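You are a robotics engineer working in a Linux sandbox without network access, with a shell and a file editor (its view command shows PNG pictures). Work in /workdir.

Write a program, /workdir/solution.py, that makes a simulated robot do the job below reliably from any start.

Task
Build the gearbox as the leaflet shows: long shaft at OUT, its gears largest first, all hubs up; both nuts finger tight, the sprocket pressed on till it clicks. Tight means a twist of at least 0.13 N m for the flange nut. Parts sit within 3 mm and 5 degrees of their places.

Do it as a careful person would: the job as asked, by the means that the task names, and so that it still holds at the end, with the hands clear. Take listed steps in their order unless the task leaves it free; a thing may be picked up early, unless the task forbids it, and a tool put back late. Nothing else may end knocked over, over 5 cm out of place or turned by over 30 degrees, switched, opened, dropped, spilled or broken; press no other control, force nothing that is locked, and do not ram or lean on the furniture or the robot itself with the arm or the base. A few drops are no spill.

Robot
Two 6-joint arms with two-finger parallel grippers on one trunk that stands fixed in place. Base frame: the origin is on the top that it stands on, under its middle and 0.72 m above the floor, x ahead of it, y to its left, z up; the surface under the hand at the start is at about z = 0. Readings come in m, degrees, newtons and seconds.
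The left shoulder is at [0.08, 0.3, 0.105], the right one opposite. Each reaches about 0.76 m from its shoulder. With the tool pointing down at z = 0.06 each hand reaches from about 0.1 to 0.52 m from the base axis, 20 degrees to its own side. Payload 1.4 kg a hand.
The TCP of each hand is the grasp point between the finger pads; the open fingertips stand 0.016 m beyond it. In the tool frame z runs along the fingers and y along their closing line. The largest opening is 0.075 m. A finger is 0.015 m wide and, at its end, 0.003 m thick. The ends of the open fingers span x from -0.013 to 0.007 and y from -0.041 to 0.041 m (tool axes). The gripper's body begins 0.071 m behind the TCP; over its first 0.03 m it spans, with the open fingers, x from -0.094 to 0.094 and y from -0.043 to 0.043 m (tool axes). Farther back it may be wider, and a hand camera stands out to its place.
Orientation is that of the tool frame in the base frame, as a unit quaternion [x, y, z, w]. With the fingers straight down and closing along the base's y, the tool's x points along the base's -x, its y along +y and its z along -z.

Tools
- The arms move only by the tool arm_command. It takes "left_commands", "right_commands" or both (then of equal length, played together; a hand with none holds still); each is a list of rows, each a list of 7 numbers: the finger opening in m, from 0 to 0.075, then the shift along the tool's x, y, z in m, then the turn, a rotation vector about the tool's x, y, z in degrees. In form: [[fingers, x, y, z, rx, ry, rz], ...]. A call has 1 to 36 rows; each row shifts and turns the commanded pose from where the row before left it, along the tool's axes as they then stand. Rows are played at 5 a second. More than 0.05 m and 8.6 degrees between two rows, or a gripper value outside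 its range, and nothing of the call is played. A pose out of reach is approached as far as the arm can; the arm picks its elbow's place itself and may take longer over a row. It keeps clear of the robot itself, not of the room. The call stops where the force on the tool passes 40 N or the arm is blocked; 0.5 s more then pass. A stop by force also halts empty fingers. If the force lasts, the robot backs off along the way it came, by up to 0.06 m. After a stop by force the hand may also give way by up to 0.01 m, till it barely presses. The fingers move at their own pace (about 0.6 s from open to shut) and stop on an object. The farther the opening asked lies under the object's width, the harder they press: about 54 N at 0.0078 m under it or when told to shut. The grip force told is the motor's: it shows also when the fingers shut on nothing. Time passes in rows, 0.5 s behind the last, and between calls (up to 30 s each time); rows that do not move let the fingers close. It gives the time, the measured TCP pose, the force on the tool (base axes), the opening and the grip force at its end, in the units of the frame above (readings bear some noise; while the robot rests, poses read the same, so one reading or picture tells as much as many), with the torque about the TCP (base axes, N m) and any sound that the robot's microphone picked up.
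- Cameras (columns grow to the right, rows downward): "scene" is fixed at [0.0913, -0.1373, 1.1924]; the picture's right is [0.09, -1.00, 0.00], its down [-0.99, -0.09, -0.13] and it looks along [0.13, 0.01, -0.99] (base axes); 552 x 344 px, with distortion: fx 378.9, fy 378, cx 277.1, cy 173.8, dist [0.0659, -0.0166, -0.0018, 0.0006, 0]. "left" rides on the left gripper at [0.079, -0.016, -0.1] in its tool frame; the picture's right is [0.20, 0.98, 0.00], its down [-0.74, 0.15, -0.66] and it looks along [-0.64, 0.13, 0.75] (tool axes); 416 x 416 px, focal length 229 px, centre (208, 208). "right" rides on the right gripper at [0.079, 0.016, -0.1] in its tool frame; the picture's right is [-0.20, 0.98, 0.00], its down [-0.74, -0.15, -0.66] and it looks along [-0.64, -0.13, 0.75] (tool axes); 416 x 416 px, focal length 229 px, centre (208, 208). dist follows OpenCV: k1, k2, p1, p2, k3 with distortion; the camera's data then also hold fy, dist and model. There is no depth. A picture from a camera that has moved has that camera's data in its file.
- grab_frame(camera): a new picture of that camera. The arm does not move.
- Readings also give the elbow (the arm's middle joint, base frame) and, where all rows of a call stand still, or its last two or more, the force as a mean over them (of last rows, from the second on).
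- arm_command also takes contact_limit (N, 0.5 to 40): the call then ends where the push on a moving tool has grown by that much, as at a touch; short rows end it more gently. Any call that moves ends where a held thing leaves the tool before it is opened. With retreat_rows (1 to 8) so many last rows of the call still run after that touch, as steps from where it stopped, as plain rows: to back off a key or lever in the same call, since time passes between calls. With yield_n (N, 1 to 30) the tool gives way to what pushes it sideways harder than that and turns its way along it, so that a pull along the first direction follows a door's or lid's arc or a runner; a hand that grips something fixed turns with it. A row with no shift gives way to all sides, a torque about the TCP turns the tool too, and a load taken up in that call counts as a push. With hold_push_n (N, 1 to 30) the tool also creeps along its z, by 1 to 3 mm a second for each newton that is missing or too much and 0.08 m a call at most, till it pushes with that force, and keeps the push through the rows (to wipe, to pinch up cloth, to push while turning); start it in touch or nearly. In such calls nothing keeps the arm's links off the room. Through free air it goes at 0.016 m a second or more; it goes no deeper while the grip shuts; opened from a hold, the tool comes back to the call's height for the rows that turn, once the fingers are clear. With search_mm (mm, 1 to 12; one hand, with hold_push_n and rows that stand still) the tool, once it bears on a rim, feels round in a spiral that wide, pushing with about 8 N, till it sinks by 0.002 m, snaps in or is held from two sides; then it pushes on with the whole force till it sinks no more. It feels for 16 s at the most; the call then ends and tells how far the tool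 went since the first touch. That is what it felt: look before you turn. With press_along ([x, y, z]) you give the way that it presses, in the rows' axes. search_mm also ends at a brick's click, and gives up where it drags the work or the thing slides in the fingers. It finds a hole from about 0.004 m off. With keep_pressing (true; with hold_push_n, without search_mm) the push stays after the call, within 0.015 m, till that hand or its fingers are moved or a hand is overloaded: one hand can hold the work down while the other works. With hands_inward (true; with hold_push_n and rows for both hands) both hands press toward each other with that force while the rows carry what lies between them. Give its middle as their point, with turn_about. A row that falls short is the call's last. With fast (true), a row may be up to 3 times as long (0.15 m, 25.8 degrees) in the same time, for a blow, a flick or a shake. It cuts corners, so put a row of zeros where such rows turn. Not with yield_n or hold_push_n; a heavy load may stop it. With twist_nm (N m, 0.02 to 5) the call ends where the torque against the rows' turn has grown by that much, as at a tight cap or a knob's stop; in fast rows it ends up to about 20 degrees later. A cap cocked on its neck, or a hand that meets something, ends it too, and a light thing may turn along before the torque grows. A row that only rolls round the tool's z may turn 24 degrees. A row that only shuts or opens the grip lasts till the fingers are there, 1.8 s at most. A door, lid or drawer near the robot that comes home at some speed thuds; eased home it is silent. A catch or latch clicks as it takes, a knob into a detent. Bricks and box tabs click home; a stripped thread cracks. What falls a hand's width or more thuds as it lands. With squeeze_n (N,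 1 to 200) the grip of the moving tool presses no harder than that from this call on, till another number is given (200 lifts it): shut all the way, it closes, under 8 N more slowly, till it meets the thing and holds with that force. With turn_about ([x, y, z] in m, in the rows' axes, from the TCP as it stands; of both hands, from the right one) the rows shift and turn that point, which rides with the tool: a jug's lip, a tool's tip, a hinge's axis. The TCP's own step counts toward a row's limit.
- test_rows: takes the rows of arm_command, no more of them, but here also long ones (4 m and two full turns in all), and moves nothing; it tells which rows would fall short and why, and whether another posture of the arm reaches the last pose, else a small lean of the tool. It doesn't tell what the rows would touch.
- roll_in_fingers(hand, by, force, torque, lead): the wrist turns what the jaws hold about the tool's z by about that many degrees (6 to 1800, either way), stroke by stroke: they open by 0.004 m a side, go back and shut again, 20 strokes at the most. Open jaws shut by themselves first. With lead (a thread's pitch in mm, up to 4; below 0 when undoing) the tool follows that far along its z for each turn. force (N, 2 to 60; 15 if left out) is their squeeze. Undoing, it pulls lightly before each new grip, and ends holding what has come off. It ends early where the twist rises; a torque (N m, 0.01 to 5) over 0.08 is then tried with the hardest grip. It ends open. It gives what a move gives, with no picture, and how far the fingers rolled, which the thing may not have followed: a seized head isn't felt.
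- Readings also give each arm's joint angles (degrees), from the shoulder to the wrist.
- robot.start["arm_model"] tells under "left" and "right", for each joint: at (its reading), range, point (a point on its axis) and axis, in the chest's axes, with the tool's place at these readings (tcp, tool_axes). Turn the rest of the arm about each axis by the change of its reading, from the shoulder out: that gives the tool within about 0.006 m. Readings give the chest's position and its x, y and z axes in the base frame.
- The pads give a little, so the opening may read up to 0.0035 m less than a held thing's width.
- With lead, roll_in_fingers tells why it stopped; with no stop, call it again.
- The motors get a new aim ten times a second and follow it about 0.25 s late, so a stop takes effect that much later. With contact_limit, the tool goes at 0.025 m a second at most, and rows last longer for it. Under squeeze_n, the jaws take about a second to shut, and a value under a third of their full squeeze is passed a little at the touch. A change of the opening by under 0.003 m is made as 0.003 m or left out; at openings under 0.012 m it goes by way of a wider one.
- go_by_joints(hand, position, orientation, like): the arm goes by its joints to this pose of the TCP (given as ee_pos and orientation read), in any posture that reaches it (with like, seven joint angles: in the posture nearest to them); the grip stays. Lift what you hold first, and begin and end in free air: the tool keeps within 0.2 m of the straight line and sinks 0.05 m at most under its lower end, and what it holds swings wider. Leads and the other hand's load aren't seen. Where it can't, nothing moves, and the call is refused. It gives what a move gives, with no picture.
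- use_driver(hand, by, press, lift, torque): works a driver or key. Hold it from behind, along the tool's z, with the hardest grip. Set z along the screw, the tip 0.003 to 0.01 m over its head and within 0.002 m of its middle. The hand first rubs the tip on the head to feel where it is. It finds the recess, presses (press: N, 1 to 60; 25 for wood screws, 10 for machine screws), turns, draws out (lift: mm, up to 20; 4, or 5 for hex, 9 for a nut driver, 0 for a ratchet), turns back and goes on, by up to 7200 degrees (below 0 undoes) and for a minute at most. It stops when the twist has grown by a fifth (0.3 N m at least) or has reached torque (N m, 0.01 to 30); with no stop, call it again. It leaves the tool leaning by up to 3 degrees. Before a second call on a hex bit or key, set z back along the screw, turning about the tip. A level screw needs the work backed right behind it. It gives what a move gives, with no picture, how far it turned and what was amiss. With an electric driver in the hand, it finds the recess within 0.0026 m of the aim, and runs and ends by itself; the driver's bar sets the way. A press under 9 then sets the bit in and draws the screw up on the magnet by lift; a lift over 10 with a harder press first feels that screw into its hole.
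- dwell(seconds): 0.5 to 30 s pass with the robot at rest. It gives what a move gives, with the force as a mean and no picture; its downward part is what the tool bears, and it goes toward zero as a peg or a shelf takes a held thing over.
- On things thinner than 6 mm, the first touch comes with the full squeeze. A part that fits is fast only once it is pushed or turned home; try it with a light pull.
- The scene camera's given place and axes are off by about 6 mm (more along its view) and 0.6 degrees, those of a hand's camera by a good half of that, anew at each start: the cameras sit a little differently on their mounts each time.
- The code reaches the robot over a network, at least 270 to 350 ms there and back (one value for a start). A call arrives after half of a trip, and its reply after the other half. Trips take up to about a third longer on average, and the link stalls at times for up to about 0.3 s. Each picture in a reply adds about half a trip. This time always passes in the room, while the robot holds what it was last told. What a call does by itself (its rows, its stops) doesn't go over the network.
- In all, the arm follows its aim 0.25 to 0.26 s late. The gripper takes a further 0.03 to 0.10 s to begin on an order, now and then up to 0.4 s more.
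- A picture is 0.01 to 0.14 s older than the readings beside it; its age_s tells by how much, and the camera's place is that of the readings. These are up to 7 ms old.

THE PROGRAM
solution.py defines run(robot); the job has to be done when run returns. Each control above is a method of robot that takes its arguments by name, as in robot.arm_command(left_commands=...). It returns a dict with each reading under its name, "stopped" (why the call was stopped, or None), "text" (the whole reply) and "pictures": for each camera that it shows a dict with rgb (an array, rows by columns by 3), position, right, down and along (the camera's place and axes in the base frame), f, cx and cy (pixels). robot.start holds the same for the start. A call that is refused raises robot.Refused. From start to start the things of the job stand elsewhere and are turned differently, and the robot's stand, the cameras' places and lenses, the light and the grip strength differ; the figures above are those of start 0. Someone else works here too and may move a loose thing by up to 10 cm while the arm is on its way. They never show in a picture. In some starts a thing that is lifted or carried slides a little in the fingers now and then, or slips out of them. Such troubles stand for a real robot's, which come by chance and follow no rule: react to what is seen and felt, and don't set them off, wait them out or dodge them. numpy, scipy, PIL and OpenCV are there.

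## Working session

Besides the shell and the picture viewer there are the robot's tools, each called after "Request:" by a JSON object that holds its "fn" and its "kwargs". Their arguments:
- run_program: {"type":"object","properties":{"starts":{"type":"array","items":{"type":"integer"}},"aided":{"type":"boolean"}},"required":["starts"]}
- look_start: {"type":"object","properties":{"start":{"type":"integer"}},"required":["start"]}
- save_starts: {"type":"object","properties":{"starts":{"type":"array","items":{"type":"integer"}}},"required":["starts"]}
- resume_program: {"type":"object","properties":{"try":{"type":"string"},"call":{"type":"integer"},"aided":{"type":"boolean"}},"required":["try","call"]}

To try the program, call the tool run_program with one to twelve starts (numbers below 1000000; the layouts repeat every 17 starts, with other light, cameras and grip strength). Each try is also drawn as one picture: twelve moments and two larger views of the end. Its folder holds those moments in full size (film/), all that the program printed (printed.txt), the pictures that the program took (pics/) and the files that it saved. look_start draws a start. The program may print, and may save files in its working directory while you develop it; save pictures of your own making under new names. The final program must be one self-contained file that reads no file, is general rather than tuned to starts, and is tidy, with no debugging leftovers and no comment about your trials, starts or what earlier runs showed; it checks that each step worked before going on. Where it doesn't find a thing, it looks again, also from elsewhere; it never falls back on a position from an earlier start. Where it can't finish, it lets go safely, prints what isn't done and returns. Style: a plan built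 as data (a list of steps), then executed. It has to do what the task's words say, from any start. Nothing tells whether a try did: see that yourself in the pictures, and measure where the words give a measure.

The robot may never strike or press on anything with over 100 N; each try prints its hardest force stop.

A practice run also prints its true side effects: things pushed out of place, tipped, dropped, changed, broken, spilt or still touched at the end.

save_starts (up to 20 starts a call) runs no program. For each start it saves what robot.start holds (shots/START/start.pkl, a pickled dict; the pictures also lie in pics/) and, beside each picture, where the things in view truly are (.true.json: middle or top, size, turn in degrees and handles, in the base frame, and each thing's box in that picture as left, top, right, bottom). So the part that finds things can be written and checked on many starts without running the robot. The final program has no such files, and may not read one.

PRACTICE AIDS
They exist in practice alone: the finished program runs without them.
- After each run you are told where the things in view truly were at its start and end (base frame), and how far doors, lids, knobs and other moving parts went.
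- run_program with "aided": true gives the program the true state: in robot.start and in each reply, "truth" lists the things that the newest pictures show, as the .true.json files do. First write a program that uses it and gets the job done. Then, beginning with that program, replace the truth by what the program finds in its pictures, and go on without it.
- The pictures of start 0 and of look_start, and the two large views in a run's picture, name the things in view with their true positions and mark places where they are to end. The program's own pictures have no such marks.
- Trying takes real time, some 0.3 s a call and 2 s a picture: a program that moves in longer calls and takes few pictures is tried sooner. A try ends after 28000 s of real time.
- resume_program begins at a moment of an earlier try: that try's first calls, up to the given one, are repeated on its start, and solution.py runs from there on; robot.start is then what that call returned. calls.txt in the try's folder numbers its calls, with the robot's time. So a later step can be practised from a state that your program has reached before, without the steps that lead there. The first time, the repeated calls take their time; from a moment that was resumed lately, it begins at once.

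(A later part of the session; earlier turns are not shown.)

```bash
cd /workdir; wc -l src/*.py; cat src/a_geometry.py src/b_shapes.py
```

```text
   188 src/a_geometry.py
   311 src/b_shapes.py
   393 src/c_vision.py
   161 src/d_belief.py
   151 src/e_arm.py
   203 src/f_room.py
   283 src/g_search.py
   377 src/h_handling.py
    75 src/h_rescue.py
   318 src/i_assembly.py
   120 src/j_plan.py
  2580 total
"""Builds the gearbox of the leaflet with a two-armed robot.

The arms' readings are degrees off, so every picture of a hand camera is matched
against outline models of the fingers, the housing and the parts. One Kalman
filter learns from these matches where the things are and how each arm errs, and
all moves are planned in the true frame that results. The job itself is the
list PLAN at the end of the file.
"""
import copy
import itertools
from dataclasses import dataclass, replace
from typing import Callable

import cv2
import numpy as np
from scipy.spatial.transform import Rotation

MM = 1e-3
DEG = np.pi / 180
SIDES = ("left", "right")
X, Y, Z = np.eye(3)
DOWN = np.diag([-1.0, 1.0, -1.0])


class Trouble(Exception):
    """A step did not work as it should."""


class Lost(Exception):
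    """Trying again is of no use."""


# ------------------------------------------------------------------ geometry

def turn(vector):
    """Rotation matrix of a rotation vector."""
    return cv2.Rodrigues(np.asarray(vector, float))[0]


def turn_vector(matrix):
    return Rotation.from_matrix(matrix).as_rotvec()


def frame(axes=np.eye(3), origin=(0, 0, 0)):
    pose = np.eye(4)
    pose[:3, :3], pose[:3, 3] = axes, origin
    return pose


def inverse(pose):
    return frame(pose[:3, :3].T, -pose[:3, :3].T @ pose[:3, 3])


def carry(pose, points):
    return np.asarray(points) @ pose[:3, :3].T + pose[:3, 3]


def shifted(pose, shift):
    return frame(pose[:3, :3], pose[:3, 3] + shift)


def twisted(pose, twist):
    """The pose turned about its own origin and shifted, both in its parent's axes."""
    return frame(turn(twist[:3]) @ pose[:3, :3], pose[:3, 3] + twist[3:])


def twist_between(first, second):
    return np.r_[turn_vector(second[:3, :3] @ first[:3, :3].T), second[:3, 3] - first[:3, 3]]


def between(first, second, count):
    """Evenly spaced poses after the first, up to the second."""
    twist = twist_between(first, second)
    return [twisted(first, twist * step / count) for step in range(1, count + 1)]


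def upright(position, yaw=0.0):
    return frame(turn(yaw * Z), position)


def tool_axes(yaw, tilt):
    """Fingers down, then tilted about their level closing line toward the heading yaw."""
    return turn(yaw * Z) @ turn(-tilt * Y) @ DOWN


def heading(vector):
    return np.arctan2(vector[1], vector[0])


def level(yaw):
    return np.array([np.cos(yaw), np.sin(yaw), 0.0])


def wrap(angle, period=2 * np.pi):
    return (angle + period / 2) % period - period / 2


def length(vectors):
    return np.linalg.norm(vectors, axis=-1)


def lean_of(pose):
    return np.arccos(np.clip(pose[2, 2], -1, 1))


def lever(offset):
    """Takes a twist about one point to the twist about the point that far from it."""
    matrix = np.eye(6)
    matrix[3:, :3] = np.cross(np.eye(3), offset).T
    return matrix


def both_parts(axes):
    return np.kron(np.eye(2), axes)


class Linkage:
    """Kinematics of one arm; its joints are swing, shoulder, elbow, pitch, lean and roll."""

    MOVING = [0, 1, 3, 4, 5, 6]
    AXES = np.array([Z, Y, Y, Y, X, Z])
    SQUARE = np.array([0, 0, 90, 90, 90, 0]) * DEG
    MARGINS = np.array([0, 0, 0, 0.3, 3, 3.5]) * DEG
    MASSES = np.array([1.4, 1.0, 0.4, 0.4, 0.9])
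    STIFFNESS = np.array([80, 80, 68, 17, 17, 17])

    def __init__(self, start, side):
        model = start["arm_model"][side]
        points, axes, at, ranges = (np.array(model[key], float)[self.MOVING] for key in ("point", "axis", "at", "range"))
        moved, spots, self.signs = frame(origin=start["chest position"]), [], np.ones(6)
        for joint in range(6):
            spots.append(carry(moved, points[joint]))
            self.signs[joint] = np.sign(moved[:3, :3] @ axes[joint] @ self.AXES[joint])
            spin = turn(axes[joint] / length(axes[joint]) * (self.SQUARE[joint] - at[joint] * DEG))
            moved = moved @ frame(spin, points[joint] - spin @ points[joint])
        base, shoulder, elbow, pitch, lean, roll = spots
        wrist = np.array([roll[0], base[1], lean[2]])
        self.base = np.array([base[0], base[1], shoulder[2]])
        chain = [self.base, shoulder, elbow, pitch, wrist, wrist, carry(moved, model["tcp"])]
        self.links = np.diff(chain, axis=0) * [1, 0, 1]
        self.limits = np.sort((ranges * DEG - self.SQUARE[:, None]) * self.signs[:, None]) + np.outer(self.MARGINS, [1, -1])
        self.straight = -np.arctan2(self.links[2, 0], self.links[2, 2])

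    def from_reading(self, degrees):
        return (np.array(degrees)[self.MOVING] * DEG - self.SQUARE) * self.signs

    def forward(self, joints):
        """The tool's pose, the joints' places followed by the TCP, and the joints' axes."""
        axes, spots, hinges = np.eye(3), [self.base], []
        for angle, axis, link in zip(joints, self.AXES, self.links):
            hinges.append(axes @ axis)
            axes = axes @ turn(angle * axis)
            spots.append(spots[-1] + axes @ link)
        return frame(axes @ DOWN, spots[-1]), np.array(spots), np.array(hinges)

    def solve(self, pose):
        """The joints for a pose, with the arm stretched toward it if it is too far."""
        axes = pose[:3, :3] @ DOWN
        wrist = pose[:3, 3] - axes @ self.links[5] - self.base
        swing = heading(wrist)
        rest = turn(-swing * Z) @ axes
        slope = np.arctan2(rest[0, 2], rest[2, 2])
        out, _, up = np.array([length(wrist[:2]), 0, wrist[2]]) - self.links[0] - turn(slope * Y) @ self.links[3]
        upper, fore, span = length(self.links[1]), length(self.links[2]), np.hypot(out, up)
        bend = np.arccos(np.clip((span ** 2 - upper ** 2 - fore ** 2) / (2 * upper * fore), -1, 1))
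        shoulder = np.arctan2(out, up) - np.arctan2(fore * np.sin(bend), upper + fore * np.cos(bend))
        elbow = bend + self.straight
        return np.array([swing, shoulder, elbow, slope - shoulder - elbow,
                         -np.arcsin(np.clip(rest[1, 2], -1, 1)), np.arctan2(rest[1, 0], rest[1, 1])])

    def slack(self, joints):
        """The least angle left to a joint's end or to the stretched arm."""
        ends = np.minimum(joints - self.limits[:, 0], self.limits[:, 1] - joints)
        return min(ends.min(), (joints[2] - self.straight - 8 * DEG) / 3)

    def pushing(self, pose, force):
        """Where to aim the soft joints so that the tool stays at a pose and pushes with that force."""
        joints = self.solve(pose)
        _, spots, hinges = self.forward(joints)
        return self.forward(joints + np.cross(hinges, spots[6] - spots[:6]) @ force / self.STIFFNESS)[0]

    def loads(self, spots, hinges):
        """The torque of the arm's own weight about each joint."""
        middles = np.array([(spots[1] + spots[2]) / 2, (spots[2] + spots[3]) / 2, spots[3], spots[4],
                            spots[5] - hinges[5] * 0.075 + 0.15 * (spots[6] - spots[5] + hinges[5] * 0.166)])
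        arms = np.cross(middles[None] - spots[:6, None], -9.81 * Z * self.MASSES[:, None])
        borne = np.arange(1, 6)[None] >= np.arange(6)[:, None]
        return np.einsum("jmk,jm,jk->j", arms, borne, hinges)


# -------------------------------------------------------------------- shapes
# Shapes are given in mm, with the origin in the middle of the thing's foot. An edge
# point is a row: place, tangent, outward normal, and the contrast. That is inside minus
# outside in brightness, red over green and blue over yellow; then a bright line; then
# a step in brightness of either sign.

LIGHT, RED, BLUE, RIDGE, STEP = np.eye(5)
DARK, STEEL, BRASS, BRONZE = -LIGHT, 1.5 * BLUE, -0.7 * BLUE, 0.3 * RED - 0.5 * BLUE
METAL = STEEL + STEP / 2
TINTS = {"red": 0.6 * RED, "yellow": 0.2 * LIGHT - 0.5 * BLUE, "blue": 0.6 * BLUE - 0.2 * RED, "green": -0.7 * RED}
HUES = {"red": (0.96, -0.39), "yellow": (0.1, -1.05), "blue": (-0.46, 0.96), "green": (-0.7, 0.0),
        "steel": (-0.04, 0.16), "brass": (0.13, -0.6), "wood": (0.2, -0.25)}

SEAT_Y, SEAT_TOP, SEAT_FLOOR = 25, 24.8, 16.5
POST_Y, POST_TOP, STUD_TOP = 88, 110, 137.5
BEARING_TALL, GEAR_TALL, TEETH_TALL, HUB = 11, 19, 11, 13.1
SHAFT_PIN, COLLAR_TOP, SHAFT_RADIUS = 14, 16.5, 7.5
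BRIDGE_TALL, NUT_TALL, FLANGE_TALL, NUT_FLAT = 12, 12, 2, 7.5
SPROCKET_TALL, SPROCKET_DISC, SPROCKET_HUB, SPROCKET_TEETH = 15, 4.5, 13.4, 13
RACK_Y, RACK_FOOT, RACK_TOP, RACK_HALF = 28, 6, 19, (20, 50)
LEAFLET_HALF, LEAFLET_TALL, LEAFLET_LEAN = 210, 265, 27 * DEG
BENCH_FRONT, BENCH_BACK, BENCH_HALF = -450, 390, 630


def edge_rows(places, tangents, normals, contrast):
    places = np.asarray(places, float) * MM
    return np.hstack([np.broadcast_to(part, (len(places), np.shape(part)[-1]))
                      for part in (places, tangents, normals, contrast)])


def circle(middle, radius, contrast, eye=None, facing=(-1, 1)):
    """A level circle; with an eye, only the arc whose normal faces it within these cosines."""
    angles = np.linspace(0, 2 * np.pi, int(np.clip(2.6 * radius, 16, 48)), endpoint=False)
    normals = np.c_[np.cos(angles), np.sin(angles), 0 * angles]
    if eye is not None:
        sight = eye - middle - radius * normals
        cosine = (normals * sight).sum(1) / length(sight)
        normals = normals[(cosine >= facing[0]) & (cosine <= facing[1])]
    return edge_rows(middle + radius * normals, np.cross(Z, normals), normals, contrast)


def line(first, second, outward, contrast, spacing=3.0):
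    span = np.subtract(second, first)
    count = max(1, round(length(span) / spacing))
    return edge_rows(first + np.outer((np.arange(count) + 0.5) / count, span), span / length(span), outward, contrast)


def flanks(foot, top, radii, contrast, eye):
    """The two side lines of an upright cone."""
    sight = (eye - foot) * [1, 1, 0]
    radius = radii[0] + (radii[1] - radii[0]) * (eye[2] - foot[2]) / (top - foot[2])
    spread = np.arccos(np.clip(radius / length(sight), -1, 1))
    normals = [level(heading(sight) + sign * spread) for sign in (1, -1)]
    return np.vstack([line(foot + radii[0] * normal, foot + (top - foot[2]) * Z + radii[1] * normal, normal, contrast)
                      for normal in normals])


def drum(foot, top, radius, contrast, eye):
    """The outline of a cylinder about the z axis."""
    rows = [flanks(foot * Z, top, (radius, radius), contrast, eye)] * int(length(eye[:2]) > radius)
    for height, end in ((foot, -1), (top, 1)):
        rows.append(circle(height * Z, radius, contrast, eye, (-1, 0) if end * (eye[2] - height) > 0 else (0, 1)))
        rows[-1][:, 8] = end
    return np.vstack(rows)


def prism(corners, foot, top, contrast, eye, spacing=3.0):
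    """The outline of an upright prism whose corners run anticlockwise."""
    rows = []
    for first, second in zip(corners, np.roll(corners, -1, 0)):
        normal = np.cross(second - first, Z) / length(second - first)
        height = foot if normal @ (eye - first) > 0 else top
        if height is not None:
            rows.append(line(first + height * Z, second + height * Z, normal, contrast, spacing))
    return np.vstack(rows) if rows else np.zeros((0, 14))


RIM = [np.array([59, 0, 29.2])] + [59 * level(angle) + [0, 45, 29.2] for angle in np.linspace(0, np.pi / 2, 5)]


def housing_edges(eye):
    rows = []
    for sign in (1, -1):
        seat, post = sign * SEAT_Y * Y, sign * POST_Y * Y
        rows += [circle(seat + SEAT_TOP * Z, 23.3, LIGHT), circle(seat + SEAT_TOP * Z, 17.8, DARK, eye, (-1, 0.05)),
                 circle(seat + SEAT_FLOOR * Z, 11.7, DARK, eye, (-1, 0.2)),
                 flanks(post + 40 * Z, POST_TOP, (14.6, 11.8), DARK, eye),
                 circle(post + POST_TOP * Z, 11.8, STEEL, eye, (-1, 0)),
                 circle(post + STUD_TOP * Z, 4.2, STEEL, eye, (-1, 0.05))]
        for end in (1, -1):
            corners = [corner * [end, sign, 1] for corner in RIM]
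            rows += [line(first, second, [end, sign, 0], RIDGE) for first, second in zip(corners, corners[1:])]
            rows.append(line(seat + [28 * end, 0, 18], seat + [48 * end, 0, 18], Y, RIDGE))
            if end * eye[0] > 40:
                rows.append(circle(np.array([63.7 * end, 78.2 * sign, 16.2]), 5, DARK, eye, (-1, 0.05)))
    return np.vstack(rows)


def rack_edges(eye):
    corners = np.array([[1, -1, 0], [1, 1, 0], [-1, 1, 0], [-1, -1, 0]]) * [*RACK_HALF, 0]
    return prism(corners, 0, RACK_TOP, 2 * BRONZE, eye)


def bearing_edges(eye):
    top = BEARING_TALL * Z
    return np.vstack([circle(top, 14.45, DARK), circle(top, 11.05, LIGHT), circle(top, 17.2, STEEL, eye, (-1, 0))])


def shaft_edges(tall):
    def edges(eye):
        return np.vstack([circle(COLLAR_TOP * Z, 12.2, STEEL + LIGHT / 2), circle((tall - 1.5) * Z, 7.1, METAL)])
    return edges


def gear_edges(colour):
    def edges(eye):
        return np.vstack([drum(TEETH_TALL, GEAR_TALL, HUB, TINTS[colour], eye), circle(GEAR_TALL * Z, 8.85, -TINTS[colour])])
    return edges


def bridge_edges(eye):
    rows = []
    for sign in (1, -1):
        bush, hole = sign * SEAT_Y * Y + BRIDGE_TALL * Z, sign * POST_Y * Y + BRIDGE_TALL * Z
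        rows += [circle(bush, 11.1, BRONZE), circle(hole, 5.3, DARK),
                 line([19 * sign, -80, BRIDGE_TALL], [19 * sign, 80, BRIDGE_TALL], sign * X, STEEL + 0.3 * LIGHT, 5)]
    return np.vstack(rows)


def nut_edges(eye):
    top, normals = NUT_TALL * Z, np.array([level(angle) for angle in np.arange(6) * 60 * DEG])
    corners = (normals + np.roll(normals, 1, 0)) * NUT_FLAT / 1.49
    facing = normals @ eye > NUT_FLAT
    rows = [circle(0.5 * Z, 10.1, BRASS, eye, (0, 1)), circle(1.5 * Z, 10.2, BRASS, eye, (-0.3, 0)), circle(top, 4.8, STEP)]
    for side in range(6):
        rows.append(line(corners[side] + top, corners[side - 5] + top, normals[side], STEP if facing[side] else BRASS, 1.5))
        if facing[side] and facing[side - 1]:
            rows.append(line(corners[side] + 3 * Z, corners[side] + 0.95 * top, np.cross(Z, corners[side]), STEP, 1.5))
    return np.vstack(rows)


def sprocket_edges(eye):
    rows = [circle(SPROCKET_TALL * Z, 7.4, DARK), circle(SPROCKET_TALL * Z, SPROCKET_HUB, RIDGE, eye, (0.3, 1))]
    for notch in np.arange(SPROCKET_TEETH) * 2 * np.pi / SPROCKET_TEETH:
        tooth = notch + np.pi / SPROCKET_TEETH
        normals = np.array([level(angle) for angle in np.r_[tooth + np.array([-2.5, 2.5]) * DEG, notch + np.linspace(-60, 60, 5) * DEG]])
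        places = np.vstack([27.3 * normals[:2], 26.1 * level(notch) - 3.8 * normals[2:]])
        places[:, 2] = np.where(((eye - places) * normals).sum(1) > 0, 0.7, SPROCKET_DISC)
        rows.append(edge_rows(places, np.cross(Z, normals), normals, DARK))
    return np.vstack(rows)


def fallen_edges(drums, rings=()):
    """The edges of a round part from any side. Drums are (foot, top, radius, contrast); rings lie on
    an end face and are (height, the way it faces, radius, contrast)."""
    def edges(eye):
        return np.vstack([drum(*each, eye) for each in drums] + [circle(height * Z, radius, contrast) for height, end, radius, contrast in rings
                                                                 if end * (eye[2] - height) > 0.3 * length(eye)])
    return edges


FINGER_Z = np.array([13.6, 12, 4, -4, -12, -24, -36, -46, -71])
FINGER_INNER = np.array([-0.2, -0.1, 0.3, 0.7, 1.1, 1.7, 2.3, 2.8, 4.0])
FINGER_OUTER = np.array([2.6, 3.0, 4.4, 5.9, 7.1, 11.9, 16.9, 21.0, 30.0])
FINGER_BACK = np.array([5.0, -3.6, -12.9, -20.7, -27.5, -37.9, -48.2, -56.2, -90.0])
FINGER_FRONT = 7.0


def finger_lines(width, sign):
    """A finger's front outer, front inner and back inner edge in the tool's frame."""
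    front, inner, outer = 0 * FINGER_Z + FINGER_FRONT, width / 2 + FINGER_INNER, width / 2 + FINGER_OUTER
    return np.c_[front, sign * outer, FINGER_Z], np.c_[front, sign * inner, FINGER_Z], np.c_[FINGER_BACK, sign * inner, FINGER_Z]


def finger_edges(width):
    def edges(eye):
        rows = []
        for sign in (1, -1):
            outer, front, back = finger_lines(width, sign)
            rows.append(line(outer[0], front[0], X + Z, DARK, 1.0))
            for corners, normal in ((outer[:-1], sign * Y), (back[1:-2], -sign * Y)):
                rows += [line(first, second, normal, DARK) for first, second in zip(corners, corners[1:])]
        return np.vstack(rows)
    return edges


def ring(height, radius, contrast, gap, y=0.0):
    """Marks round a level circle. Marks are edge points whose normal is as long as the edge is blunt."""
    normals = np.array([level(angle) for angle in np.arange(16) * np.pi / 8])
    return edge_rows([0, y, height] + radius * normals, np.cross(Z, normals), normals * gap * MM, contrast)


def stripe(first, second, outward, contrast, gap, spacing):
    return line(np.array(first), np.array(second), np.array(outward) * gap * MM, contrast, spacing)


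def housing_marks():
    rows = []
    for sign in (1, -1):
        rows += [ring(SEAT_TOP, 20.5, 2 * RIDGE, 7, sign * SEAT_Y)]
        for end in (1, -1):
            corners = [corner * [end, sign, 1] for corner in RIM]
            for first, second in zip(corners, corners[1:]):
                outward = np.cross(second - first, Z) / length(second - first) * end * sign
                rows += [stripe(first, second, outward, RIDGE, 5, 15), stripe(first, second, outward, DARK, 14, 15)]
    return np.vstack(rows)


def leaflet_marks():
    foot, rise = LEAFLET_HALF * Y, LEAFLET_TALL * (Z + np.tan(LEAFLET_LEAN) * X)
    return np.vstack([stripe(first, second, outward, LIGHT + STEEL / 2, 5, spacing) for first, second, outward, spacing in
                      ((-foot, foot, -X, 15), (foot, foot + rise, Y, 25), (-foot, rise - foot, -Y, 25))])


def bridge_marks():
    rows = [ring(BRIDGE_TALL, 11.1, BRONZE, 2, sign * SEAT_Y) for sign in (1, -1)]
    return np.vstack(rows + [stripe([x, -85, BRIDGE_TALL], [x, 85, BRIDGE_TALL], np.sign(x) * X, STEEL, 3, 9) for x in (19, -19)])


@dataclass(frozen=True)
class Shape:
    """How a kind of thing looks and what room it takes.

    solids are upright cylinders (x, y, radius, foot, top); period is the turn that leaves it the same;
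    paint is a circle (height, radius) and the hue there, against that of the bench; fallen gives its edges when it is not upright.
    """
    edges: Callable
    solids: tuple = ()
    period: float = 0.0
    marks: np.ndarray = None
    paint: tuple = ()
    teeth: int = 0
    fallen: Callable = None

    @property
    def rims(self):
        """Points on its surface."""
        return MM * np.array([[x + radius * np.cos(angle), y + radius * np.sin(angle), z] for x, y, radius, foot, top in self.solids
                              for z in np.linspace(foot, top, 2 + int((top - foot) / 15))
                              for angle in np.linspace(0, 2 * np.pi, int(4 + radius / 1.5), endpoint=False)])

    @property
    def lying(self):
        return replace(self, edges=self.fallen or self.edges)

    def rows(self, eye):
        """The edge points that show from an eye in its own frame."""
        rows = self.edges(eye / MM)
        return rows[~hidden_by(rows[:, :3], eye, np.reshape(self.solids, (-1, 5)) * MM)]

    def middle(self, pose):
        return carry(pose, self.tall / 2 * Z)

    @property
    def tall(self):
        return max(solid[4] for solid in self.solids) * MM

    @property
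    def slender(self):
        return self.tall > 0.05


def shaft_shape(tall):
    """Its marks and paint are those of a shaft that stands in the rack."""
    return Shape(shaft_edges(tall), ((0, 0, SHAFT_RADIUS, 0, tall - 1.5), (0, 0, 12, SHAFT_PIN, COLLAR_TOP)), 0.0,
                 ring(RACK_FOOT + COLLAR_TOP, 12, STEEL - RED, 2.5), (RACK_TOP, 17, HUES["wood"]),
                 fallen=fallen_edges([(0, tall, SHAFT_RADIUS, METAL), (SHAFT_PIN, COLLAR_TOP, 12.2, METAL)]))


def gear_shape(colour, teeth):
    marks = [ring(GEAR_TALL, HUB, TINTS[colour], 2), ring(GEAR_TALL, 8.85, -TINTS[colour], 2), ring(8, 1.25 * teeth + 1, STEEL + DARK / 2, 4)]
    return Shape(gear_edges(colour), ((0, 0, 1.25 * (teeth + 2), 0, TEETH_TALL), (0, 0, HUB, TEETH_TALL, GEAR_TALL)), 0.0,
                 np.vstack(marks), (GEAR_TALL - 1.5, 11, HUES[colour]), teeth,
                 fallen_edges([(0, TEETH_TALL, 1.25 * teeth + 1, METAL + DARK / 2), (TEETH_TALL, GEAR_TALL, HUB, TINTS[colour])],
                              [(GEAR_TALL, 1, 8.85, -TINTS[colour]), (0, -1, 7.7, STEP)]))


TEETH = {"small red gear": 14, "large red gear": 26, "small yellow gear": 16, "large yellow gear": 24,
         "small blue gear": 17, "large blue gear": 23, "small green gear": 15, "large green gear": 25}
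POSTS = tuple(solid for y in (POST_Y, -POST_Y)
              for solid in ((0, y, 14.5, 0, 60), (0, y, 12.5, 60, POST_TOP), (0, y, 5, POST_TOP, STUD_TOP)))
WALL = tuple((x * end, y * sign, 4, 0, 28.5) for first, second in zip(RIM, RIM[1:]) for end in (1, -1) for sign in (1, -1)
             for x, y in line(first, second, X, RIDGE, 8)[:, :2] / MM)
FLOOR = tuple((0, y, 56, 0, 11.5) for y in (-45, 0, 45)) + tuple((x, y, 11, 0, 14) for x in (-64, 64) for y in (-78, 78))
SEATS_AND_RIBS = np.array([(x, y, *((23, 0, SEAT_TOP) if x == 0 else (2.5, 0, 18))) for y in (SEAT_Y, -SEAT_Y)
                           for x in (0, *range(27, 55, 5), *range(-27, -55, -5))]) * MM
BEARING_MARKS = np.vstack([ring(BEARING_TALL, 12.75, -RIDGE, 3), ring(8, 18, STEEL, 3)])
NUT_MARKS = np.vstack([ring(5, 9.5, 0.7 * BRASS, 3), ring(NUT_TALL, 5, DARK, 2)])
SPROCKET_MARKS = np.vstack([ring(3, 25, DARK / 2, 4), ring(3, 25, STEEL, 4), ring(SPROCKET_TALL, 7.4, DARK, 2)])
FALLEN_BEARING = fallen_edges([(0, BEARING_TALL, 17.3, METAL)], [(height, end, radius, contrast) for height, end in ((0, -1), (BEARING_TALL, 1))
                                                                 for radius, contrast in ((14.45, DARK), (11.05, LIGHT))])
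FALLEN_NUT = fallen_edges([(0, FLANGE_TALL, 10.5, BRASS), (FLANGE_TALL, NUT_TALL, 8.1, BRASS)], [(0, -1, 5, STEP), (NUT_TALL, 1, 5, STEP)])
FALLEN_SPROCKET = fallen_edges([(0.5, SPROCKET_DISC, 25.5, METAL + DARK / 2), (SPROCKET_DISC, SPROCKET_TALL, SPROCKET_HUB, METAL)],
                               [(0, -1, 7.4, STEP), (SPROCKET_TALL, 1, 7.4, DARK)])
SHAPES = {
    "housing": Shape(housing_edges, POSTS + WALL + FLOOR, np.pi, housing_marks()),
    "leaflet": Shape(None, (), 2 * np.pi, leaflet_marks()),
    "rack": Shape(rack_edges, tuple((0, y, 20, 0, RACK_TOP) for y in range(-36, 37, 18)), np.pi),
    "bearing": Shape(bearing_edges, ((0, 0, 17.5, 0, BEARING_TALL),), 0.0, BEARING_MARKS, (BEARING_TALL, 9.3, HUES["steel"]), fallen=FALLEN_BEARING),
    "long shaft": shaft_shape(128),
    "short shaft": shaft_shape(106),
    "bridge": Shape(bridge_edges, tuple((0, y, 19, 0, BRIDGE_TALL) for y in range(-85, 86, 17)), np.pi,
                    bridge_marks(), (BRIDGE_TALL, 8, HUES["steel"])),
    "nut": Shape(nut_edges, ((0, 0, 10.5, 0, FLANGE_TALL), (0, 0, NUT_FLAT, FLANGE_TALL, NUT_TALL)), 60 * DEG,
                 NUT_MARKS, (6, 7, HUES["brass"]), fallen=FALLEN_NUT),
    "sprocket": Shape(sprocket_edges, ((0, 0, 27, 0.5, SPROCKET_DISC), (0, 0, SPROCKET_HUB, SPROCKET_DISC, SPROCKET_TALL)),
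                      2 * np.pi / SPROCKET_TEETH, SPROCKET_MARKS, (SPROCKET_TALL, 11, HUES["steel"]), fallen=FALLEN_SPROCKET),
    **{name: gear_shape(name.split()[1], teeth) for name, teeth in TEETH.items()},
}
```

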